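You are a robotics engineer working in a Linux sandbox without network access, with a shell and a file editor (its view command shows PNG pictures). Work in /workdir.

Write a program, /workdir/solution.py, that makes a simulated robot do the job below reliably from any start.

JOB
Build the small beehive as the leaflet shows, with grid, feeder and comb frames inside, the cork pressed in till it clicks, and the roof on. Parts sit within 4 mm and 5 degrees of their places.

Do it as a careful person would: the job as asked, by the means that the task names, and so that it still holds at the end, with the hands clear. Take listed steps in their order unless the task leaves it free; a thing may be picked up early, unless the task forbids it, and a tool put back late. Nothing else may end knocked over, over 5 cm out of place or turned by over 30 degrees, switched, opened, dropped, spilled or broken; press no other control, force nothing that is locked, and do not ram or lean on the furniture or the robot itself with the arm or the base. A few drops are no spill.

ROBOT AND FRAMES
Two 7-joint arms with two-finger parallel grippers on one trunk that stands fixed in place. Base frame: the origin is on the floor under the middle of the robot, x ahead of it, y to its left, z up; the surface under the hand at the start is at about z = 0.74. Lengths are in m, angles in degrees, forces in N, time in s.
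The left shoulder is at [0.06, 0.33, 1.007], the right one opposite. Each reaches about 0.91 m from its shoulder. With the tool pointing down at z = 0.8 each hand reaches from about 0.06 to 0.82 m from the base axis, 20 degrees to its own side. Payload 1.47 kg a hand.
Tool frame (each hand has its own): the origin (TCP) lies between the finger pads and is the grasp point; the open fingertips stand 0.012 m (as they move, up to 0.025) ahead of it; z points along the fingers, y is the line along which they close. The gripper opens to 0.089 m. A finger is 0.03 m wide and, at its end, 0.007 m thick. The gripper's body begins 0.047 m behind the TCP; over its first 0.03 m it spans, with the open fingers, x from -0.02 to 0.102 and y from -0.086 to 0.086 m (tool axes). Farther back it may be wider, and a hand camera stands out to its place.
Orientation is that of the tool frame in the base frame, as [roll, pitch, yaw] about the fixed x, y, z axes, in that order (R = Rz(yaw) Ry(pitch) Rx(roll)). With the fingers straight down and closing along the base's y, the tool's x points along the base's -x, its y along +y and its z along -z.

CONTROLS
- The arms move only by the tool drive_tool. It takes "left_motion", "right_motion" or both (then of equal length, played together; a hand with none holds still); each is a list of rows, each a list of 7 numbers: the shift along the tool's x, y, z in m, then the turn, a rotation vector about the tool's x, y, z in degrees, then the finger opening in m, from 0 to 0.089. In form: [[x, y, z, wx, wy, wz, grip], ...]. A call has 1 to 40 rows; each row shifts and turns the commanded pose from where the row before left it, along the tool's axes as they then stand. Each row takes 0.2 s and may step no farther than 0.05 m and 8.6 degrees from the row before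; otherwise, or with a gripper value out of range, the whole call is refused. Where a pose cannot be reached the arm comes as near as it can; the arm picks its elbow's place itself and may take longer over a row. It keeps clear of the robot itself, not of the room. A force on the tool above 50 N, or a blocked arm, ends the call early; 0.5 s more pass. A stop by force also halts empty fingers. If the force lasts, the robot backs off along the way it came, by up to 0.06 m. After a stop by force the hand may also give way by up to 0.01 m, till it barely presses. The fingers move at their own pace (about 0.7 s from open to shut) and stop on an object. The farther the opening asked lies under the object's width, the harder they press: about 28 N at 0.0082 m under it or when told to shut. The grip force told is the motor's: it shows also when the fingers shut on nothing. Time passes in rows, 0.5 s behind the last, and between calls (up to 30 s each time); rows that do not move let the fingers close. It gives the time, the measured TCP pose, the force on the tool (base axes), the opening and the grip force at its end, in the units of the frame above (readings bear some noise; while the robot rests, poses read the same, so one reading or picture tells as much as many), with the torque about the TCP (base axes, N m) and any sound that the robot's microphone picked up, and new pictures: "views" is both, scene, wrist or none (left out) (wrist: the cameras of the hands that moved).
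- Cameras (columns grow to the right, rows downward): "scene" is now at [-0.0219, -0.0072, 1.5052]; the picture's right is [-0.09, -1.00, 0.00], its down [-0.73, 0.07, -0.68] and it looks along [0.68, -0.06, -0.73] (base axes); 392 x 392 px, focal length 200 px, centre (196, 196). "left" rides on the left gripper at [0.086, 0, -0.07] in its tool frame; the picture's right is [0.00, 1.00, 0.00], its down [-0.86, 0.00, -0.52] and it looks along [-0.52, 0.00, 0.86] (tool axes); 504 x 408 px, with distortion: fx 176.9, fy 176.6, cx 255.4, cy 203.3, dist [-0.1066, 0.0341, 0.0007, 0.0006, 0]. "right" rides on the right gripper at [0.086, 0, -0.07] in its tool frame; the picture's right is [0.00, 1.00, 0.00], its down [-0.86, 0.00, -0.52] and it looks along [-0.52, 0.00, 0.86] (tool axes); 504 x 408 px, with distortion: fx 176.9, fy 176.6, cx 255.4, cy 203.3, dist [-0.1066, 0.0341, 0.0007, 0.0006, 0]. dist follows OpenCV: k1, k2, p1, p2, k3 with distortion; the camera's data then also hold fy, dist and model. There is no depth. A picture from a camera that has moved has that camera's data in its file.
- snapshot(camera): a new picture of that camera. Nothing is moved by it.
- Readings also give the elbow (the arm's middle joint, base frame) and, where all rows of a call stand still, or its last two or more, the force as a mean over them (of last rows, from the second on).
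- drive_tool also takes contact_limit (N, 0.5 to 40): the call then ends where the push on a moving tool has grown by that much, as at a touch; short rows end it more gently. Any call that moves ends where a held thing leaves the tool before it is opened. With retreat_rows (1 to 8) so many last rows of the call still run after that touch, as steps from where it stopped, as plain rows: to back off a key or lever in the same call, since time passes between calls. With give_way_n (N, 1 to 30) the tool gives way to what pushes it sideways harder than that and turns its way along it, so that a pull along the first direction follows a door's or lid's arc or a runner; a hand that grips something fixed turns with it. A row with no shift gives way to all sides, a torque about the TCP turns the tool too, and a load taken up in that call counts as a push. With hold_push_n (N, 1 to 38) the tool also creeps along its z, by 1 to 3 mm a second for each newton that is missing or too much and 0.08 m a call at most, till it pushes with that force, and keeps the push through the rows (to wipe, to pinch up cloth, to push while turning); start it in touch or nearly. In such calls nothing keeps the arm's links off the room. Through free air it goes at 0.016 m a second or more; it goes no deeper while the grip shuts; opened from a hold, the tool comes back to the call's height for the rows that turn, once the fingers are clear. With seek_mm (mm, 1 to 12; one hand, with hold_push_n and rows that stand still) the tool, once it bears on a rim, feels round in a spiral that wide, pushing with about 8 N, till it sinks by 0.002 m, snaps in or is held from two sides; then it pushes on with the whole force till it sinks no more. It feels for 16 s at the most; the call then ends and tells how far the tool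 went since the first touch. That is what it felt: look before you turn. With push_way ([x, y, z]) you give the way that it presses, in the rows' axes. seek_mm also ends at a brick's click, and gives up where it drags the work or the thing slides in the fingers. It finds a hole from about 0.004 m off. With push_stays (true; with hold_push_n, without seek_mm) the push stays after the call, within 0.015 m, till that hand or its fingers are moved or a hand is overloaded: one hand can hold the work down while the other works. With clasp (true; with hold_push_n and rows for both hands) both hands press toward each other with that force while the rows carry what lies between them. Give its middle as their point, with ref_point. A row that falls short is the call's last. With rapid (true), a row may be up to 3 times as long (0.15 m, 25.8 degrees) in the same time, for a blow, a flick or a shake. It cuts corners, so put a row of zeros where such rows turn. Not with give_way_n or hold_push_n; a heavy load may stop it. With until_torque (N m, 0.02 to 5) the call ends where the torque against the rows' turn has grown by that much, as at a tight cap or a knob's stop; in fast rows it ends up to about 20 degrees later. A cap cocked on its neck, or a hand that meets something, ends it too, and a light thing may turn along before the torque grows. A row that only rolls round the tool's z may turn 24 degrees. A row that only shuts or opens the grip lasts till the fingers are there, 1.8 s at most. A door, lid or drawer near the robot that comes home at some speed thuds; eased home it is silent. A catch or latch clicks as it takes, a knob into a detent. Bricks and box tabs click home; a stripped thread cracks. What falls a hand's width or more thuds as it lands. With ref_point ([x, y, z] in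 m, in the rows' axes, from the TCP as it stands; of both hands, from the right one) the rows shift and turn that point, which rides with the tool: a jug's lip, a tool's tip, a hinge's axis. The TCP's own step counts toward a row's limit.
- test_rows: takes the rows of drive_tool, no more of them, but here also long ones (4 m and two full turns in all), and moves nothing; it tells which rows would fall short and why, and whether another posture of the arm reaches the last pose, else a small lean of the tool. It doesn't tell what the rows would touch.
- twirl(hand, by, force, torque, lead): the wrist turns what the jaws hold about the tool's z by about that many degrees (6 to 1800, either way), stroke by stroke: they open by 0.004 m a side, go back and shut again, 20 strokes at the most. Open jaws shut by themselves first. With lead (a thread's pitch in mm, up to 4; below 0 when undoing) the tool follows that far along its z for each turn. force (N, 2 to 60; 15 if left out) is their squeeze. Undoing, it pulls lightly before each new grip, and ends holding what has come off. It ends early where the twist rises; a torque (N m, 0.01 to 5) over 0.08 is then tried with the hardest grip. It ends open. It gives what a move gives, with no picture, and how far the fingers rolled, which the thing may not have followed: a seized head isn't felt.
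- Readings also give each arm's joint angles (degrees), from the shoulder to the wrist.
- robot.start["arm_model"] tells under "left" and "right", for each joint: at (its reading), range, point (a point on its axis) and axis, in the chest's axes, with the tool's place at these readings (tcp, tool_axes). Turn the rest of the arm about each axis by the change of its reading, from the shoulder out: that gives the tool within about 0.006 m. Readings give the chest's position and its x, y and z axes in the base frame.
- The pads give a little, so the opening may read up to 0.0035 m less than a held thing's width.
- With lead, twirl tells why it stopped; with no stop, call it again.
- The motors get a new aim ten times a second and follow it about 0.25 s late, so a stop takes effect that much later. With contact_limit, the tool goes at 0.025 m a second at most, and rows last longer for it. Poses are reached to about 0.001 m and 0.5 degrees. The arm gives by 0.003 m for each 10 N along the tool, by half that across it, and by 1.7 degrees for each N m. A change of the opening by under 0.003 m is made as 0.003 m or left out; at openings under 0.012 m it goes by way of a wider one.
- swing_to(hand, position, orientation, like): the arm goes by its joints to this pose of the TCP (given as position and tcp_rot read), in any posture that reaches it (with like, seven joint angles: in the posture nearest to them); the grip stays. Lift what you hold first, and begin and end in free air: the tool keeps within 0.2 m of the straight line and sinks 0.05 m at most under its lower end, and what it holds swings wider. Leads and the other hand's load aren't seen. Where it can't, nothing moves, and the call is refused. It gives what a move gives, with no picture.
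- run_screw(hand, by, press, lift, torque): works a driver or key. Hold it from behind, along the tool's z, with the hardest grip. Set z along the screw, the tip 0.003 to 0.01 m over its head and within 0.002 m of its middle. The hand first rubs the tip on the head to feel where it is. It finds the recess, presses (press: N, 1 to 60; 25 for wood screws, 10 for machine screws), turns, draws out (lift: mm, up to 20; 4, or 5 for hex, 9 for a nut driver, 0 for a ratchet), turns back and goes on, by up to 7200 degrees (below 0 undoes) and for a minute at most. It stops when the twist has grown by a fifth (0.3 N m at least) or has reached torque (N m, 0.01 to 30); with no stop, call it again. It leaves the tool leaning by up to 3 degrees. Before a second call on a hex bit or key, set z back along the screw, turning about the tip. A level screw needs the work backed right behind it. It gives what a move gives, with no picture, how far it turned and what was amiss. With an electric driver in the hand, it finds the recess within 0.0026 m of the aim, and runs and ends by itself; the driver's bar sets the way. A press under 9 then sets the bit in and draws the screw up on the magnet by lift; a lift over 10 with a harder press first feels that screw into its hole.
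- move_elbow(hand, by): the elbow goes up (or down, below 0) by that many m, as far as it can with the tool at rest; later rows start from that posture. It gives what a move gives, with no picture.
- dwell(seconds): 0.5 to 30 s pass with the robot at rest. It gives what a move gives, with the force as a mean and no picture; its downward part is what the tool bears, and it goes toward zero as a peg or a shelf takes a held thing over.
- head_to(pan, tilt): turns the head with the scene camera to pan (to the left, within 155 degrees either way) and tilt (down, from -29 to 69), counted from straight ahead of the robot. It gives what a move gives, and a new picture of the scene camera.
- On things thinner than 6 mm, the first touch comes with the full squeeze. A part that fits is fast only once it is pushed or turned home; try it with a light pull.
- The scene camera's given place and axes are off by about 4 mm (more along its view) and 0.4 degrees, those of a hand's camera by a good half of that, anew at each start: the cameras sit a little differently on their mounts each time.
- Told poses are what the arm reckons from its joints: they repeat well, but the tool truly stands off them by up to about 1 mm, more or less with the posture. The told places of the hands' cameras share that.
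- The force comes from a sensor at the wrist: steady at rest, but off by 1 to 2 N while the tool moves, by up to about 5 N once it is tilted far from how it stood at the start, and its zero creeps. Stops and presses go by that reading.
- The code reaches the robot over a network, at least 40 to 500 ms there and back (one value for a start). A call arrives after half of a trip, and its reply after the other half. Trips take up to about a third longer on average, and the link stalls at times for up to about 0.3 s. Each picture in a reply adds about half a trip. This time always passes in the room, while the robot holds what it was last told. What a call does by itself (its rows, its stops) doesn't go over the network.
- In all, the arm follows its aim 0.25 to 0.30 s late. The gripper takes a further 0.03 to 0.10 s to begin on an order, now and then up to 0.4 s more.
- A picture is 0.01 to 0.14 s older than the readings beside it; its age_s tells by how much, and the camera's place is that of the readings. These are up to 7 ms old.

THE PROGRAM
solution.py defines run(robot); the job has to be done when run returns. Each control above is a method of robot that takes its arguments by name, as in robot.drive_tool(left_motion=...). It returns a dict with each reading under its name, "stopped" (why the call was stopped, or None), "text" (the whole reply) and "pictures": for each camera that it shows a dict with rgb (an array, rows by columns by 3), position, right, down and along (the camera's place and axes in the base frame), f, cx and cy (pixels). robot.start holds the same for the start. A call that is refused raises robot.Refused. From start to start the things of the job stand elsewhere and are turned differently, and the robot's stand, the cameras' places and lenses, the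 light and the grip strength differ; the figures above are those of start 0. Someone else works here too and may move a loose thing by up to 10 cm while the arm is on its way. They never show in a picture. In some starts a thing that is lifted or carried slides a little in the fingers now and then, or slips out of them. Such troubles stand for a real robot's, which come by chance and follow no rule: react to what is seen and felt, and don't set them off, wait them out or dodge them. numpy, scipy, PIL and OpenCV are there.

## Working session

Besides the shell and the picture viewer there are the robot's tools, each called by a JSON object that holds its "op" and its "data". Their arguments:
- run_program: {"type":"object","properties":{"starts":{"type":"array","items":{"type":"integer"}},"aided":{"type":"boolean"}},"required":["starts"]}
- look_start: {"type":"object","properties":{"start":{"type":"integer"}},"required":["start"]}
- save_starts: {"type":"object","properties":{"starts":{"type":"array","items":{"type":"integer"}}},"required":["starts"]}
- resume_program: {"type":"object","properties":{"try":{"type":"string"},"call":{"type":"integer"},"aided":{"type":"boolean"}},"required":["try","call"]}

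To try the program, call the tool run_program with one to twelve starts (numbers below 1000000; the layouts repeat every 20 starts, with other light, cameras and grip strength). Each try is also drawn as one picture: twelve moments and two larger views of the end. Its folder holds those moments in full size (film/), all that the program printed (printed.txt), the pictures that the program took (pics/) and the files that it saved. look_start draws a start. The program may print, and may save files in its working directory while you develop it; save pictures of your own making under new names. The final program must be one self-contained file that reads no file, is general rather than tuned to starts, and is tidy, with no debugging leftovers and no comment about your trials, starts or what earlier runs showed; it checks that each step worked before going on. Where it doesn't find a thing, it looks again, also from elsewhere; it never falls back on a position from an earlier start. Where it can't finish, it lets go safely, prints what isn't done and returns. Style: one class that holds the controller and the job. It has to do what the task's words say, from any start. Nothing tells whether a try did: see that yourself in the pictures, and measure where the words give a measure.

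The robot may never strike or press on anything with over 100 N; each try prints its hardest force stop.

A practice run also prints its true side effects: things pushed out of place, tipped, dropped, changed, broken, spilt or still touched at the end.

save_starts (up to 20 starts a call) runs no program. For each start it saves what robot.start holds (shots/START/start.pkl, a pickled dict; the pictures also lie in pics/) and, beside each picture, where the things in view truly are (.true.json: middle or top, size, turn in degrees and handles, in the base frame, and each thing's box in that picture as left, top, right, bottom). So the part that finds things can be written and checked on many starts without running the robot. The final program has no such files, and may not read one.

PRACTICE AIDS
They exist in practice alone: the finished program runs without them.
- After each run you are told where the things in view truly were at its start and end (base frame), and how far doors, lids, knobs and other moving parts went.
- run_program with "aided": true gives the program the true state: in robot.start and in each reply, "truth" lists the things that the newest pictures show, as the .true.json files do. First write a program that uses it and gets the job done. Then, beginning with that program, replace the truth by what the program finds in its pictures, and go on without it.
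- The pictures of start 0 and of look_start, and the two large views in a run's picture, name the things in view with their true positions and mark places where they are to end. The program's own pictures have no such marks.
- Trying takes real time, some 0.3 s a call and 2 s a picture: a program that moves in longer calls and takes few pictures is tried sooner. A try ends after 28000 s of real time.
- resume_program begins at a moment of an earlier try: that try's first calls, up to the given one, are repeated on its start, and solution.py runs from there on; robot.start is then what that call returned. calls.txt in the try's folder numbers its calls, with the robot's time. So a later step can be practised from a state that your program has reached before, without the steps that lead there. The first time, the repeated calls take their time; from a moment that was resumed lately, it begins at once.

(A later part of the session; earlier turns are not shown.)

```bash
cd /workdir; cat src/p1_geo.py
```

```text
"""Builds the small beehive in the order of its leaflet.

Every thing is a set of boxes and cylinders.  Things are found by colour and outline, then
measured by fitting their edges to the pictures of the hand cameras, which are calibrated on the
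way.  Grips are planned against that model, with a hand-over where one hand cannot do the move.
Poses are 4 x 4 matrices in metres; the tables of shapes are in millimetres.
"""
import collections
import contextlib
import functools
import itertools

import cv2
import numpy as np
from scipy.spatial import ConvexHull
from scipy.spatial.distance import cdist
from scipy.spatial.transform import Rotation

MM = 0.001
TABLE = 0.74
HANDS = ("left", "right")
OTHER = {"left": "right", "right": "left"}
SIDE = {"left": 1, "right": -1}
WIDE_OPEN = 0.089


# ---------------------------------------------------------------------------------------- poses

def shift(x=0.0, y=0.0, z=0.0):
    pose = np.eye(4)
    pose[:3, 3] = x, y, z
    return pose


def turn(axis, degrees):
    pose = np.eye(4)
    pose[:3, :3] = Rotation.from_euler(axis, degrees, degrees=True).as_matrix()
    return pose


def spot(x, y, z, yaw=0):
    """A level pose given in millimetres and degrees."""
    return shift(x * MM, y * MM, z * MM) @ turn("z", yaw)


def nudge(step):
    """The pose for a shift (m) and a rotation vector (rad)."""
    pose = shift(*step[:3])
    pose[:3, :3] = cv2.Rodrigues(np.array(step[3:], float))[0]
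    return pose


inverse = np.linalg.inv


def apply(pose, points):
    return points @ pose[:3, :3].T + pose[:3, 3]


def length(vectors):
    return np.linalg.norm(vectors, axis=-1)


def unit(vectors):
    return vectors / (length(vectors)[..., None] + 1e-12)


def dot(first, second):
    return (first * second).sum(-1, keepdims=True)


def distance(first, second):
    return length(first[:3, 3] - second[:3, 3])


def angle_between(first, second):
    return np.degrees(Rotation.from_matrix(first[:3, :3].T @ second[:3, :3]).magnitude())


def pointing_down(x, y, z, yaw=0):
    """A tool pose with the fingers down; at yaw 0 the camera is on the robot's side."""
    return shift(x, y, z) @ turn("z", yaw) @ turn("y", 180)


def between(start, end, step):
    """Poses along the straight way to `end`, at most `step` and 6 degrees apart."""
    way = end[:3, 3] - start[:3, 3]
    rotation = Rotation.from_matrix(start[:3, :3].T @ end[:3, :3]).as_rotvec()
    count = int(max(length(way) / step, np.degrees(length(rotation)) / 6)) + 1
    return [shift(*way * share) @ start @ nudge([0, 0, 0, *rotation * share])
            for share in np.arange(1, count + 1) / count]


# --------------------------------------------------------------------------------------- shapes

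def box(material, *limits):
    return material, np.sort(np.reshape(limits, (3, 2))) * MM, False


def cylinder(material, x, radius, low, high):
    return material, np.array([[x - radius, x + radius], [-radius, radius], [low, high]]) * MM, True


def long_wall(material, inward, feet):
    teeth = ((-94.8, -77.7), (-58.7, -41.7), (-22.7, -5.7), (13.3, 94.8))
    return ([box(material, -94.8, 94.8, -4, 4, 12, 80.5)]
            + [box(material, *foot, -4, 4, 0, 12) for foot in feet]
            + [box(material, *tooth, -4, 4, 80.5, 90) for tooth in teeth]
            + [box("pine", x, x + 4, 4 * inward, 9 * inward, 16, 88) for x in (28.5, 39.5)])


SHAPES = {
    "hive": [box("pine", -115, 115, -75, 75, 3, 14.2), box("yellow", -80, 0, -105, -75, 3, 14)]
    + [box("pine", a * x0, a * x1, b * y0, b * y1, 14.2, 135) for a in (1, -1) for b in (1, -1)
       for x0, x1, y0, y1 in ((96.3, 115, 56.2, 75), (89.2, 96.3, 66.7, 75), (89.2, 97.5, 49.2, 57.4),
                              (106.8, 115, 49.2, 56.2))],
    "rack": [box("walnut", -149.5, 149.5, -164.5, 164.5, 0, 15),
             box("walnut", -114, -106, 86, 98, 15, 63)]
    + [box("walnut", x - half, x + half, y + s * slot, y + s * (slot + 5.3), 15, 26) for s in (1, -1)
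       for x, y, half, slot in ((40, 70, 83, 4.9), (40, 135, 83, 4.9), (74, 0, 55, 4.9),
                                (-74, 0, 55, 4.9), (-74, -66, 55, 3.9), (74, -66, 50, 5.4),
                                (74, -132, 50, 5.4), (-74, -132, 50, 5.4), (-110, 110, 23, 2.7))],
    "leaflet": [box("white", -210, 210, -3, 0, 3, 304)],
    "yellow wall": long_wall("yellow", 1, [(-94.8, -55), (-25, 94.8)])
    + [box("metal", -40 + s * x, -40 + s * 27.7, *y, 14, 39.5) for s in (1, -1)
       for x, y in ((23.8, (-9, -4)), (17.6, (-11, -9)))],
    "blue wall": long_wall("blue", -1, [(-94.8, 94.8)]),
    "white wall": [box("white", -55, 55, -4, 4, 0.5, 89.5)],
    "grid": [box("red", -57, 57, -3, 3, 0, 89)],
    "frame": [box("lath", -66, 66, -8, 8, 72, 82), box("comb", -50, 50, -3, 3, 8, 72),
              box("lath", -50, 50, -4.2, 4.2, 0, 8)]
    + [box("lath", s * 50, s * 56.2, -4.2, 4.2, 0, 72) for s in (1, -1)],
    "feeder": [box("white", -24.3, 24.3, -4, 4, 46, 83.8), box("white", -23, 23, -44, 44, 0, 3)]
    + [box("white", *limits, low, high) for s in (1, -1)
       for x, y, low, high in ((24.8, 45.4, 0.5, 12), (25.18, 45.78, 12, 24), (25.56, 46.16, 24, 36),
                               (25.94, 46.54, 36, 48), (26.32, 46.92, 48, 59.6))
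       for limits in (((x - 2) * s, x * s, 2 - y, y - 2), (2 - x, x - 2, (y - 2) * s, y * s))],
    "gate": [box("green", -22, 22, -1.5, 1.5, 0, 66), box("green", -9, 9, -22, -1.5, 48, 66)],
    "cover": [cylinder("walnut", 0, 11, 6, 24), box("ply", -106, 106, -48, 48, 0, 6),
              cylinder("table", 67.5, 10.4, 6, 6.1)]
    + [box("ply", -88, 88, s * 48, s * 66, 0, 6) for s in (1, -1)],
    "cork": [cylinder("cork", 0, 14, 7, 24), cylinder("cork", 0, 10, 0, 7)],
    "roof": [box("walnut", -55, 55, -9, 9, 48, 69), box("roofing", -124.6, 124.6, -84.7, 84.7, 0, 48)],
}

# Where the panels stand on the rack, and where each part belongs on the hive floor, step by step.
SLOTS = {"yellow wall": (40, 70), "blue wall": (40, 135), "white wall 1": (74, 0),
         "white wall 2": (-74, 0), "grid": (-74, -66), "frame 1": (74, -66),
         "frame 2": (74, -132), "frame 3": (-74, -132)}
PLACES = {"yellow wall": spot(0, -62, 15), "blue wall": spot(0, 62, 15),
          "white wall 1": spot(102, 0, 15, 90), "white wall 2": spot(-102, 0, 15, 90),
          "grid": spot(36, 0, 15, 90), "feeder": spot(68.5, 0, 15),
          "frame 1": spot(4, 0, 23, 90), "frame 2": spot(-32, 0, 23, 90),
          "frame 3": spot(-68, 0, 23, 90), "gate": spot(-40, -68.5, 15),
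          "cover": spot(0, 0, 105), "cork": spot(67.5, 0, 105), "roof": spot(0, 0, 95)}


def kind(name):
    return name.rstrip(" 123")


# The full rack is found by the upper parts of its coloured panels.
SHAPES["panels"] = [(material, np.array([limits[0] + x * MM, limits[1] + y * MM, [0.06, 0.102]]),
                     False)
                    for name, (x, y) in SLOTS.items()
                    for material, limits, _ in SHAPES[kind(name)][:1]
                    if material in ("blue", "yellow", "red")]


def without(poses, *names):
    return {name: pose for name, pose in poses.items() if name not in names}


def contains(boxes, points):
    """For each point and each box, whether the point lies inside."""
    return ((points[:, None] > boxes[..., 0]) & (points[:, None] < boxes[..., 1])).all(2)


def corners(boxes):
    return boxes[:, np.arange(3), list(itertools.product((0, 1), repeat=3))]


def solid_edges(limits, is_round):
    """Rows of point, direction and the two outward normals along the edges of one solid."""
    axes, rows = np.eye(3), []
    if is_round:
        radius = np.ptp(limits[0]) / 2
        for angle, end in itertools.product(np.radians(np.arange(0, 360, 9)), (0, 1)):
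            out = np.array([np.cos(angle), np.sin(angle), 0])
            point = np.append(limits[:2].mean(1), limits[2, end]) + radius * out
            rows.append([point, np.cross(axes[2], out), out, axes[2] * (2 * end - 1)])
        return np.array(rows)
    for a, end_b, end_c in itertools.product(range(3), (0, 1), (0, 1)):
        b, c = (a + 1) % 3, (a + 2) % 3
        count = int(np.clip(np.ptp(limits[a]) / (2.5 * MM), 1, 32))
        for along in np.linspace(*limits[a], count + 2)[1:-1]:
            point = along * axes[a] + limits[b, end_b] * axes[b] + limits[c, end_c] * axes[c]
            rows.append([point, axes[a], axes[b] * (2 * end_b - 1), axes[c] * (2 * end_c - 1)])
    return np.array(rows)


def skin(boxes, count=256):
    """Points spread evenly over the outer faces: their places, normals, boxes and area each."""
    sizes = np.ptp(boxes, axis=2)
    areas = np.repeat(sizes.prod(1)[:, None] / sizes, 2).cumsum()
    draws = np.arange(1, count + 1)[:, None] * np.array([0.8567, 0.7339, 0.6287, 0.5386]) % 1
    owner, axis, end = np.unravel_index(np.searchsorted(areas, draws[:, 0] * areas[-1]),
                                        boxes.shape)
    points = boxes[owner, :, 0] + draws[:, 1:] * sizes[owner]
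    points[np.arange(count), axis] = boxes[owner, axis, end]
    normals = np.eye(3)[axis] * (2 * end - 1)[:, None]
    outer = ~contains(boxes, points + 0.05 * MM * normals).any(1)
    return points[outer], normals[outer], owner[outer], areas[-1] / count


@functools.lru_cache(None)
def model(name):
    """A thing's boxes, skin and sharp outer edges, in its own frame."""
    materials, boxes, rounds = (np.array(column) for column in zip(*SHAPES[kind(name)]))
    cores = boxes.copy()
    cores[rounds, :2] = boxes[rounds, :2] * 0.7 + boxes[rounds, :2].mean(2, keepdims=True) * 0.3
    edges = []
    for material, limits, is_round in zip(materials, boxes, rounds):
        rows = solid_edges(limits, is_round)
        points, first, second = rows[:, 0], rows[:, 2] * 0.4 * MM, rows[:, 3] * 0.4 * MM
        alike = cores[materials == material]
        edges.append(rows[~(contains(alike, points + first - second).any(1)
                            | contains(alike, points - first + second).any(1)
                            | contains(cores, points + first + second).any(1))])
    points = corners(boxes).reshape(-1, 3)
    return {"materials": materials, "boxes": boxes, "rounds": rounds, "cores": cores,
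            "edges": np.vstack(edges), "edge materials": materials.repeat([*map(len, edges)]),
            "skin": skin((boxes + cores) / 2), "corners": points,
            "middle": (points.min(0) + points.max(0)) / 2, "size": np.ptp(points, axis=0)}


def middle(name, pose):
    return apply(pose, model(name)["middle"])


def fingertip(opening):
    """How far the fingertips stand ahead of the TCP; they swing on links of 55 mm."""
    return np.sqrt(0.055 ** 2 - (opening / 2 - 0.009) ** 2) - 0.030


def pads(tool, opening):
    """A frame between the finger pads, with its z the way a part would slide under its weight."""
    slope = np.degrees(np.arctan2(-tool[2, 0], -tool[2, 2]))
    return tool @ shift(z=fingertip(opening) - 0.01) @ turn("y", slope)


def hand_boxes(opening):
    """Fingers, links, body, wrist and, last, the camera with its strut, in the tool frame."""
    pad, tip = opening / 2 / MM, fingertip(opening) / MM
    limits = [(-x, x, s * (pad + inner), s * (pad + outer), tip - back, tip - front)
              for x, inner, outer, front, back in ((15, 0, 7, 0, 9), (15, 0, 13, 9, 42),
                                                   (13, 2, 28, 42, 60), (13, 2, 50, 54, 95))
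              for s in (1, -1)]
    limits += [(-23, 23, -53, 53, -60, -47), (-30, 30, -53, 53, -95, -60),
               (-38, 38, -53, 53, -175, -95), (-55, -30, -16, 16, -117, -77),
               (-45, 45, -45, 45, -290, -175), (30, 80, -6, 6, -122, -85),
               (70, 108, -14, 14, -95, -60)]
    return np.sort(np.reshape(limits, (-1, 3, 2))) * MM


def gap(poses, boxes, other_pose, other_boxes):
    """For each pose of a body, how far it stays from another one (separating axes)."""
    poses = inverse(other_pose) @ np.reshape(poses, (-1, 4, 4))
    gaps = []
    for chunk in np.array_split(poses, len(poses) // 200 + 1):
        own = chunk[:, :3, :3].transpose(0, 2, 1)
        fixed = np.broadcast_to(np.eye(3), own.shape)
        crossed = np.cross(own[:, :, None], fixed[:, None]).reshape(-1, 9, 3) + 1e-9
        axes = np.concatenate([own, fixed, unit(crossed)], axis=1)
        local = axes @ chunk[:, :3, :3]
        first = local @ boxes.mean(2).T + axes @ chunk[:, :3, 3:]
        second = axes @ other_boxes.mean(2).T
        first_half = np.abs(local) @ np.ptp(boxes, axis=2).T / 2
        second_half = np.abs(axes) @ np.ptp(other_boxes, axis=2).T / 2
        apart = (np.abs(first[..., None] - second[:, :, None])
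                 - first_half[..., None] - second_half[:, :, None])
        gaps.append(apart.max(1).min((1, 2)))
    return np.concatenate(gaps)


def bounds(boxes):
    return np.stack([boxes[..., 0].min(0), boxes[..., 1].max(0)], axis=1)[None]


def clearance(poses, boxes, bodies):
    """For each pose of a body, its gap to the nearest of the (pose, boxes) in `bodies`."""
    poses = np.reshape(poses, (-1, 4, 4))
    least = np.ones(len(poses))
    for pose, others in bodies:
        gaps = gap(poses, bounds(boxes), pose, bounds(others))
        near = gaps < 0.06
        gaps[near] = gap(poses[near], boxes, pose, others)
        least = np.minimum(least, gaps)
    return least


def hidden(eye, points, bodies):
    """Which of the points have one of the bodies between them and the eye."""
    blocked = np.zeros(len(points), bool)
    for pose, boxes in bodies:
        origin = apply(inverse(pose), eye)
        rays = (points - eye) @ pose[:3, :3] + 1e-12
        hits = np.flatnonzero(~blocked)
        for limits in (bounds(boxes), boxes):
            cuts = (limits - origin[:, None]) / rays[hits, None, :, None]
            enter = np.minimum(cuts[..., 0], cuts[..., 1]).max(2)
            leave = np.maximum(cuts[..., 0], cuts[..., 1]).min(2)
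            hits = hits[((enter < leave) & (enter < 1) & (leave > 0)).any(1)]
        blocked[hits] = True
    return blocked
```

```bash
cd /workdir; cat src/p2_vision.py
```

```text
# --------------------------------------------------------------------------------------- vision

# Typical values and spreads of log(red / green), log(green / blue) and log(brightest channel).
COLOURS = {
    "blue": ((-0.38, -0.26, 4.5), (0.12, 0.12, 0.5)),
    "comb": ((0.44, 1.08, 4.75), (0.1, 0.25, 0.35)),
    "cork": ((0.33, 0.45, 5.05), (0.07, 0.08, 0.45)),
    "green": ((-0.65, 0.62, 4.7), (0.2, 0.2, 0.55)),
    "lath": ((0.11, 0.3, 5.3), (0.08, 0.12, 0.35)),
    "metal": ((0.2, 0.35, 4.3), (0.15, 0.25, 0.5)),
    "pine": ((0.18, 0.42, 5.1), (0.08, 0.12, 0.4)),
    "ply": ((0.24, 0.47, 5.3), (0.06, 0.07, 0.22)),
    "red": ((1.1, 0.29, 4.7), (0.3, 0.2, 0.55)),
    "roofing": ((-0.31, 0.53, 4.4), (0.08, 0.11, 0.5)),
    "walnut": ((0.3, 0.3, 4.6), (0.06, 0.08, 0.42)),
    "white": ((0.06, 0.15, 5.1), (0.07, 0.09, 0.35)),
    "yellow": ((0.26, 1.02, 5.1), (0.09, 0.2, 0.35)),
    "table": ((-0.04, 0.03, 4.2), (0.035, 0.03, 0.32)),
    "fingers": ((0.0, 0.08, 3.0), (0.1, 0.1, 0.4)),
    "plaster": ((-0.04, 0.2, 4.75), (0.03, 0.035, 0.3)),
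    "tiles": ((0.52, 0.36, 4.4), (0.08, 0.08, 0.5)),
}
# Glossy faces that are turned up to the light look paler.
LIT_COLOURS = {
    "blue": ((-0.3, -0.26, 5.15), (0.12, 0.1, 0.25)),
    "comb": ((0.16, 0.65, 5.45), (0.08, 0.28, 0.15)),
    "green": ((-0.48, 0.45, 5.2), (0.14, 0.13, 0.22)),
    "red": ((0.7, 0.18, 5.25), (0.2, 0.08, 0.22)),
    "white": ((0.02, 0.06, 5.45), (0.04, 0.05, 0.17)),
    "yellow": ((0.14, 0.75, 5.4), (0.07, 0.2, 0.16)),
}
TABLE_GREY = np.array([53.1, 55.7, 53.9])
WIDE_SPAN = 10
# Levels of agreement between a thing's model and the pictures.
LIKELY, SURE, CERTAIN = 0.3, 0.45, 0.65

Match = collections.namedtuple("Match", "merit score pose")


def make_view(camera, picture, hands, gains=1):
    """A picture with its lens, its told camera pose and the hands that may hide things in it."""
    left, _, right = np.linalg.svd(
        np.column_stack([picture["right"], picture["down"], picture["along"]]))
    told = shift(*picture["position"])
    told[:3, :3] = left @ right
    image = cv2.GaussianBlur(np.float32(picture["rgb"] * gains), (0, 0), 0.6)
    return {"camera": camera, "pose": told, "hands": hands, "image": image,
            "likeness": likeness(image),
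            "focal": np.array([picture["f"], picture.get("fy", picture["f"])]),
            "centre": np.array([picture["cx"], picture["cy"]]) - 0.5,
            "distortion": picture.get("dist", np.zeros(5))}


def project(view, points):
    """Pixels of points in the base frame; what lies behind the camera falls far outside."""
    local = (points - view["pose"][:3, 3]) @ view["pose"][:3, :3]
    depth = np.maximum(local[..., 2], 0.002)
    x, y = local[..., 0] / depth, local[..., 1] / depth
    k1, k2, p1, p2, k3 = view["distortion"]
    square = np.minimum(x * x + y * y, 4.0)
    radial = 1 + square * (k1 + square * (k2 + square * k3))
    radial += 2 * (p1 * np.clip(y, -2, 2) + p2 * np.clip(x, -2, 2))
    return (np.stack([x * radial + p2 * square, y * radial + p1 * square], axis=-1)
            * view["focal"] + view["centre"])


def in_picture(view, pixels, border=5):
    return ((pixels > border) & (pixels < np.array(view["image"].shape[1::-1]) - border)).all(-1)


def sample(image, pixels):
    flat = pixels.reshape(len(pixels), -1, 2).astype(np.float32)
    values = cv2.remap(image, flat, None, cv2.INTER_CUBIC, borderMode=cv2.BORDER_REPLICATE)
    return values.reshape(pixels.shape[:-1] + image.shape[2:])


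def opaque(poses):
    return [(pose, model(name)["cores"]) for name, pose in poses.items()]


def visible(view, points, poses):
    shown = in_picture(view, project(view, points))
    shown[shown] = ~hidden(view["pose"][:3, 3], points[shown], opaque(poses) + view["hands"])
    return shown


def white_balance(view):
    """The gains that give the table, which fills most of the view ahead, its usual grey."""
    points = np.stack(np.meshgrid(np.arange(0.42, 0.8, 0.01), np.arange(-0.6, 0.6, 0.01), [TABLE]),
                      axis=-1).reshape(-1, 3)
    logs = np.log(TABLE_GREY / np.maximum(sample(view["image"], project(view, points)), 1))
    shown, gains = visible(view, points, {}), np.zeros(3)
    for width in (0.5, 0.3, 0.2, 0.2):
        off = (logs - gains) / width
        weights = shown * np.exp(-(off.mean(1) ** 2 + 25 * off.var(1)) / 2)
        gains = weights @ logs / (weights.sum() + 1)
    return np.exp(gains - 0.4 * gains.mean())


def visible_edges(view, name, poses):
    """The numbers of a thing's edge points that this view should show."""
    edges = model(name)["edges"]
    points = apply(poses[name], edges[:, 0] + 0.3 * MM * (edges[:, 2] + edges[:, 3]))
    towards = unit(apply(inverse(poses[name]), view["pose"][:3, 3]) - edges[:, :1])
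    facing = np.flatnonzero(((towards * edges[:, 2:]).sum(2) > 0.12).any(1))
    return facing[visible(view, points[facing], poses)]


def colour_steps(view, name, pose, shown, span):
    """Seeks steps in colour across a thing's edges, up to `span` pixels (at least 1 mm each) away.

    Gives the edge points, how their pixels move across the edge as they move and, for every half
    pixel, the exact distance and the weight of a step there.  A step counts less where edges
    crowd, and where the thing's faces beside it are not of their colour.
    """
    edges = model(name)["edges"][shown] @ pose[:3, :3].T
    points = edges[:, 0] + pose[:3, 3]
    pixels = project(view, points)
    motion = (project(view, points[:, None] + 1e-5 * np.eye(3)) - pixels[:, None]) / 1e-5
    along = unit(np.einsum("ni,nij->nj", edges[:, 1], motion))
    across = along[:, ::-1] * [1, -1]
    slopes = np.einsum("nij,nj->ni", motion, across)
    coarse = np.maximum(length(slopes) * MM, 1)[:, None]
    across, slopes = across * coarse, slopes / coarse
    offsets = np.arange(-span - 1, span + 1.1, 0.5)
    lines = pixels[:, None] + offsets[:, None] * across[:, None]
    profile = sum(sample(view["image"], lines + side * along[:, None]) for side in (-1, 0, 1)) / 3
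    steps = length(profile[:, 2:] - profile[:, :-2])
    before, step, after = steps[:, :-2], steps[:, 1:-1], steps[:, 2:]
    refined = np.clip((before - after) / np.minimum(before - 2 * step + after, -1e-6) / 4, -0.5, 0.5)
    outward = 1.5 * across * np.sign(dot(slopes, edges[:, 2] + edges[:, 3]))
    inner, outer = (lookup(view["likeness"], layers(model(name)["edge materials"][shown])[:, None],
                           lines[:, 2:-2] + side * outward[:, None]) > -0.9 for side in (-1, 1))
    on_outline = (dot((view["pose"][:3, 3] - points)[:, None], edges[:, 2:]) < 0).any(1)
    suits = inner & (outer | on_outline)
    crowd = np.exp(-cdist(pixels, pixels, "sqeuclidean").clip(0, 200) / 8).sum(1, keepdims=True)
    weights = np.clip((step - 6) / 24, 0, 1) * (step > before) * (step >= after)
    return points, slopes, offsets[2:-2] + refined, weights * np.where(suits, 2, 0.7) / crowd


def levers(frame, points, slopes):
    """How the pixels move for shifts along and turns about the axes of a frame."""
    return np.hstack([slopes @ frame[:3, :3],
                      np.cross(points - frame[:3, 3], slopes) @ frame[:3, :3]])


def best_leap(rows, weights, state, group):
    """The state that brings most edges onto steps, from many random moves of one group."""
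    random, centre = np.random.default_rng(len(rows)), weights.shape[1] // 2
    states = np.tile(state, (120, 1))
    states[1:, 6 * group:6 * group + 6] += random.normal(size=(119, 6)) * random.gamma(2, 0.6, (119, 1))
    apart = np.subtract.outer(*[np.arange(weights.shape[1]) / 2] * 2)
    trust = weights.max(1) + 1e-3
    solver = np.linalg.solve(rows.T * trust @ rows + np.eye(len(state)), rows.T * trust)

    def at_edges(table):
        moves = np.rint(2 * (states - state) @ rows.T).astype(int)
        return table[np.arange(len(rows)), np.clip(centre + moves, 0, 2 * centre)]

    for blur in (2, 1.2, 0.7):
        near = np.exp(-(apart / blur) ** 2 / 2)
        pull = weights @ (near * apart) / (weights @ near + 0.1 * trust[:, None])
        for _ in range(4):
            states = (states @ rows.T + at_edges(pull)) @ solver.T
    return states[np.argmax(at_edges(weights @ near).sum(1) - 4 * np.log1p(states ** 2).sum(1))]


def fit_edges(views, poses, loose, spans):
    """Moves things and views until the things' edges lie on those in the views.

    `loose` lists (members, frame, spread): names of things and numbers of views that move as
    one, and how far they may be off along and about the axes of that frame, or else each of its
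    own.  Each span is one round; wide ones look for the best match.  Returns the new views and
    poses, and each group's move.
    """
    names = [name for name in poses if any(name in group[0] for group in loose)]
    spreads = np.concatenate([group[2] for group in loose])
    state, shown = np.zeros(len(spreads)), {}

    def moved():
        now = {**poses, **{number: view["pose"] for number, view in enumerate(views)}}
        moves = [nudge(step) for step in (state * spreads).reshape(-1, 6)]
        for (members, frame, _), move in zip(loose, moves):
            for member in members:
                about = now[member] if frame is None else frame
                now[member] = about @ move @ inverse(about) @ now[member]
        return [{**view, "pose": now.pop(number)} for number, view in enumerate(views)], now, moves

    for round_number, span in enumerate(spans):
        (posed, now, _), found = moved(), []
        for (number, view), name in itertools.product(enumerate(posed), names):
            if round_number % 3 == 0 or spans[round_number - 1] >= WIDE_SPAN:
                shown[number, name] = visible_edges(view, name, now)
            if len(shown[number, name]):
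                points, slopes, *steps = colour_steps(view, name, now[name], shown[number, name], span)
                rows = np.zeros((len(points), len(loose), 6))
                for group, (members, frame, _) in enumerate(loose):
                    sign = (name in members) - (number in members)
                    if sign:
                        rows[:, group] = sign * levers(view["pose"] if frame is None else frame,
                                                       points, slopes)
                found.append((rows.reshape(len(points), -1) * spreads, *steps))
        if not found:
            break
        rows, misses, weights = (np.vstack(column) for column in zip(*found))
        if span >= WIDE_SPAN:
            state = best_leap(rows, weights, state, 0)
            continue
        best = np.arange(len(rows)), (weights * np.exp(-(misses / span) ** 2)).argmax(1)
        wanted = misses[best] + rows @ state
        for scale in (span / 2, span / 3, span / 5, span / 5):
            weighted = rows.T * weights[best] / (1 + ((wanted - rows @ state) / scale) ** 2)
            state = np.linalg.solve(weighted @ rows + np.eye(len(state)), weighted @ wanted)
    return moved()


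def spread(shifts, turns):
    """How far a pose may be off, from millimetres and degrees."""
    return np.append(np.broadcast_to(shifts, 3) * MM, np.radians(np.broadcast_to(turns, 3)))


def likeness(image):
    """For each material and pixel, from -1 to 1, how well the colour suits the material."""
    logs = np.log(np.maximum(image, 0) + 12)
    features = [logs[..., 0] - logs[..., 1], logs[..., 1] - logs[..., 2], logs.max(2)]
    misfit, lit = (np.array([sum(((feature - mean) / width) ** 2 / 2 + float(np.log(width / 0.15))
                                 for feature, mean, width in zip(features, *colour))
                             for colour in colours.values()]) for colours in (COLOURS, LIT_COLOURS))
    misfit[layers(LIT_COLOURS)] = np.minimum(misfit[layers(LIT_COLOURS)], lit)
    return np.clip(1.5 - (misfit - np.minimum(misfit.min(0), 6)) / 1.5, -1, 1).astype(np.float16)


def layers(materials):
    return np.array([list(COLOURS).index(material) for material in materials])


def lookup(table, layer, pixels):
    """The entries of a stack of pictures at the nearest pixels."""
    pixels = np.clip(pixels + 0.5, 0, np.array(table.shape[:0:-1]) - 1).astype(int)
    return table[layer, pixels[..., 1], pixels[..., 0]]


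def outline(view, pose, boxes):
    """The pixels that a body covers."""
    mask = np.zeros(view["image"].shape[:2], np.uint8)
    points = corners(boxes)
    points = ((points[:, :, None] + points[:, None]) / 2).reshape(len(boxes), -1, 3)
    for pixels in np.clip(project(view, apply(pose, points)), -9000, 9000):
        if in_picture(view, pixels, -40).any():
            cv2.fillConvexPoly(mask, cv2.convexHull(np.round(pixels).astype(np.int32)), 1)
    return cv2.dilate(mask, np.ones((3, 3))) > 0


def evidence(view, known):
    """The likeness, less what the hands hide and what the known things explain."""
    like = view["likeness"]
    explained = np.zeros(like.shape[1:], bool)
    for name, pose in known.items():
        layer = layers(model(name)["materials"])
        for index in set(layer):
            explained |= outline(view, pose, model(name)["boxes"][layer == index]) & (
                (like[index] > -0.5) | (name == "leaflet"))
    gain = np.where(explained, np.minimum(like, 0) / 4, like)
    for body in view["hands"]:
        gain[:, outline(view, *body)] = 0
    gain[:, [0, -1]] = gain[:, :, [0, -1]] = 0
    return gain


def colour_scores(views, gains, name, poses, count=None):
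    """For each pose, the area (m^2) over which the thing would show in its own colours."""
    points, normals, owner, area = model(name)["skin"]
    layer = layers(model(name)["materials"])[owner[:count]]
    turned = poses[:, :3, :3].transpose(0, 2, 1)
    points, normals = points[:count] @ turned + poses[:, None, :3, 3], normals[:count] @ turned
    scores = np.zeros(len(poses))
    for view, gain in zip(views, gains):
        facing = np.maximum((unit(view["pose"][:3, 3] - points) * normals).sum(2), 0)
        scores += (facing * lookup(gain, layer, project(view, points))).sum(1)
    return scores * area


def agreement(views, name, poses, unseen=0.0):
    """From 0 to 1, how well the views bear out a thing's pose; `unseen` if they hardly show it."""
    found = expected = 0.0
    colours = []
    points, normals, owner, _ = model(name)["skin"]
    points = apply(poses[name], points + 0.3 * MM * normals)
    layer = layers(model(name)["materials"])[owner]
    for view in views:
        edges = visible_edges(view, name, poses)
        if len(edges):
            _, _, misses, weights = colour_steps(view, name, poses[name], edges, 1)
            found += ((np.abs(misses) < 1.1) & (weights > 0.03)).any(1).sum()
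            expected += len(edges)
        facing = (unit(view["pose"][:3, 3] - points) * (normals @ poses[name][:3, :3].T)).sum(1)
        shown = (facing > 0.2) & visible(view, points, poses)
        colours.extend(lookup(view["likeness"], layer, project(view, points))[shown] > -0.9)
    if expected < 15 or len(colours) < 3:
        return unseen
    return found / expected * np.clip(np.mean(colours) / 0.7, 0.5, 1)


def refit(views, poses, name, loose):
    """Fits a thing nearby, unless the views bear it out better farther off, or slid along z."""
    (_, frame, freedom), best = loose[0], (-1.0, views, poses)
    for slide, *spans in ((0, 4), (0, WIDE_SPAN), (0, 2 * WIDE_SPAN, WIDE_SPAN), (2, WIDE_SPAN),
                          (4, WIDE_SPAN)):
        if slide and (best[0] > 0.8 or not freedom[2]):
            break
        start = shift(*frame[:3, 2] * slide * freedom[2]) @ poses[name]
        fitted = fit_edges(views, {**poses, name: start}, loose, (*spans, 2))[:2]
        score = agreement(fitted[0], name, fitted[1])
        if score > best[0] + 0.03:
            best = score, *fitted
    return best[1:]


def scatter(name, poses, count, shifts, degrees, upright, random):
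    """`count` poses about each of the given ones, the first unchanged, none under the table."""
    steps = random.normal(size=(len(poses), count, 6)) * np.repeat([shifts, np.radians(degrees)], 3)
    steps[:, 0] = 0
    steps = steps.reshape(-1, 6) * ([1, 1, 0, 0, 0, 1] if upright else 1)
    poses, centre = np.repeat(poses, count, axis=0), model(name)["middle"]
    middles = poses[:, :3, :3] @ centre + poses[:, :3, 3] + steps[:, :3]
    poses[:, :3, :3] = Rotation.from_rotvec(steps[:, 3:]).as_matrix() @ poses[:, :3, :3]
    poses[:, :3, 3] = middles - poses[:, :3, :3] @ centre
    if not upright:
        lowest = (poses[:, 2, :3] @ model(name)["corners"].T).min(1)
        poses[:, 2, 3] = np.maximum(poses[:, 2, 3], TABLE - lowest)
    return poses


def table_places(views, gains, step):
    """A grid of points over as much of the table as the views show."""
    grid = np.stack(np.meshgrid(np.arange(0.18, 1.1, step), np.arange(-0.8, 0.8, step), [TABLE]),
                    axis=-1)[:, :, 0]
    votes = sum(sample(gain[layers(["table"])[0]].astype(np.float32), project(view, grid))
                for view, gain in zip(views, gains))
    bare = cv2.morphologyEx(np.uint8(votes > 0.5), cv2.MORPH_OPEN,
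                            np.ones((int(0.05 / step) | 1,) * 2))
    if bare.any():
        cv2.fillConvexPoly(bare, cv2.convexHull(cv2.findNonZero(bare)), 1)
    return grid[bare > 0]


def likely_spots(views, gains, name, upright, random):
    """The few places on the table with most of a thing's colours about them."""
    size = np.sort(model(name)["size"])[1]
    places = table_places(views, gains, np.clip(size / 4, 0.008, 0.025))
    poses = np.tile(turn("x", -30 if name == "leaflet" else 0), (len(places), 1, 1))
    poses[:, :3, 3] = places
    if not upright:
        poses = np.vstack([shift(z=height) @ poses for height in (0, 0.05, 0.1)])
    tries = int(np.clip(size / 0.012, 1, 16))
    tried = scatter(name, poses, tries, 0, 180, upright, random)
    scores = np.concatenate([colour_scores(views, gains, name, chunk, 32)
                             for chunk in np.array_split(tried, len(tried) // 4000 + 1)])
    scores = scores.reshape(-1, tries).mean(1)
    for _ in range(6):
        best = poses[scores.argmax()]
        yield best
        scores[length(poses[:, :2, 3] - best[:2, 3]) < max(0.7 * size, 0.05)] = -1


def first_guesses(name, start, upright, random):
    """Many poses about a spot; of a thing that may have fallen, half lie level on some side."""
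    size, centre = np.sort(model(name)["size"])[1], shift(*model(name)["middle"])
    poses = scatter(name, start[None], 1500, size / 4, 180, upright, random)
    if upright:
        return poses
    sides = [turn("x", angle) for angle in (0, 90, 180, 270)] + [turn("y", 90), turn("y", 270)]
    level = scatter(name, start @ centre @ sides @ inverse(centre), 250, size / 4, 180, True, random)
    level[:, 2, 3] += random.uniform(-0.08, 0.02, len(level))
    return np.vstack([poses, scatter(name, level, 1, 0, 0, False, random)])


def search(views, name, known, upright):
    """Finds a thing on the table.  Gives its agreement and its pose."""
    random = np.random.default_rng(len(views))
    known = without(known, name)
    gains = [evidence(view, known) for view in views]
    size = np.sort(model(name)["size"])[1]
    lenient = [np.maximum(gain, -0.1) for gain in gains]
    stray = max(5, size ** 2 / MM / 2)
    freedom = spread((stray, stray, 0), (0, 0, 5)) if upright else spread(stray, 10)
    spans = (3 * WIDE_SPAN, 2 * WIDE_SPAN, 3, 2) if size > 0.12 else (5, 3, 2)
    centre = shift(*model(name)["skin"][0].mean(0))
    flips = [np.eye(4)] + ([shift(x=-0.1), shift(x=0.1)] if name == "leaflet" else [
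        centre @ turn(axis, 180) @ inverse(centre) for axis in ("z" if upright else "xyz")])

    def climb(poses, count, scales):
        for scale in scales:
            tried = scatter(name, poses, count, scale * size / 5, scale * 20, upright, random)
            scores = (colour_scores(views, lenient, name, tried, 96) if scale > 0.5
                      else colour_scores(views, gains, name, tried)).reshape(-1, count)
            poses = tried.reshape(-1, count, 4, 4)[np.arange(len(scores)), scores.argmax(1)]
        return poses[np.argsort(-scores.max(1))]

    def fit(pose):
        _, fitted, _ = fit_edges(views, {**known, name: pose},
                                 [([name], shift(*middle(name, pose)), freedom)], spans)
        room = clearance(fitted[name], model(name)["cores"], opaque(known) + [TABLE_TOP])[0]
        score = agreement(views, name, fitted) * np.interp(room / MM, (-20, -4), (0.4, 1))
        return Match(score ** 3 * colour_scores(views, gains, name, fitted[name][None])[0],
                     score, fitted[name])

    def best_of(*matches):
        return max(matches, key=lambda match: match.merit)

    best = Match(0.0, 0.0, None)
    for start in likely_spots(views, lenient, name, upright, random):
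        poses = first_guesses(name, start, upright, random)
        poses = poses[np.argsort(-colour_scores(views, lenient, name, poses, 96))]
        poses = climb(poses[:6 if upright else 16], 24, (1, 1, 0.7, 0.5, 0.3))
        poses = climb(np.array([poses[0] @ flip for flip in flips] + list(poses[1:len(flips)])),
                      24, (0.4, 0.3, 0.2, 0.15, 0.1, 0.05))
        matches = [fit(pose) for pose in poses]
        if not upright:
            matches += [fit(flipped(name, best_of(*matches).pose, axis)) for axis in "xyz"]
        best = best_of(best, *matches)
        if best.score > CERTAIN:
            break
    return best.score, best.pose


def flipped(name, pose, axis):
    """A part turned over within its outline."""
    centre = shift(z=model(name)["middle"][2])
    return pose @ centre @ turn(axis, 180) @ inverse(centre)


def right_way_up(name, pose, former):
    """A plate that looks the same upside down has its foot low, and near where it came down."""
    if kind(name) not in ("white wall", "grid"):
        return pose
    return min(pose, flipped(name, pose, "x"),
               key=lambda way: length((way - former)[:2, 3]) + 3 * way[2, 3])
```

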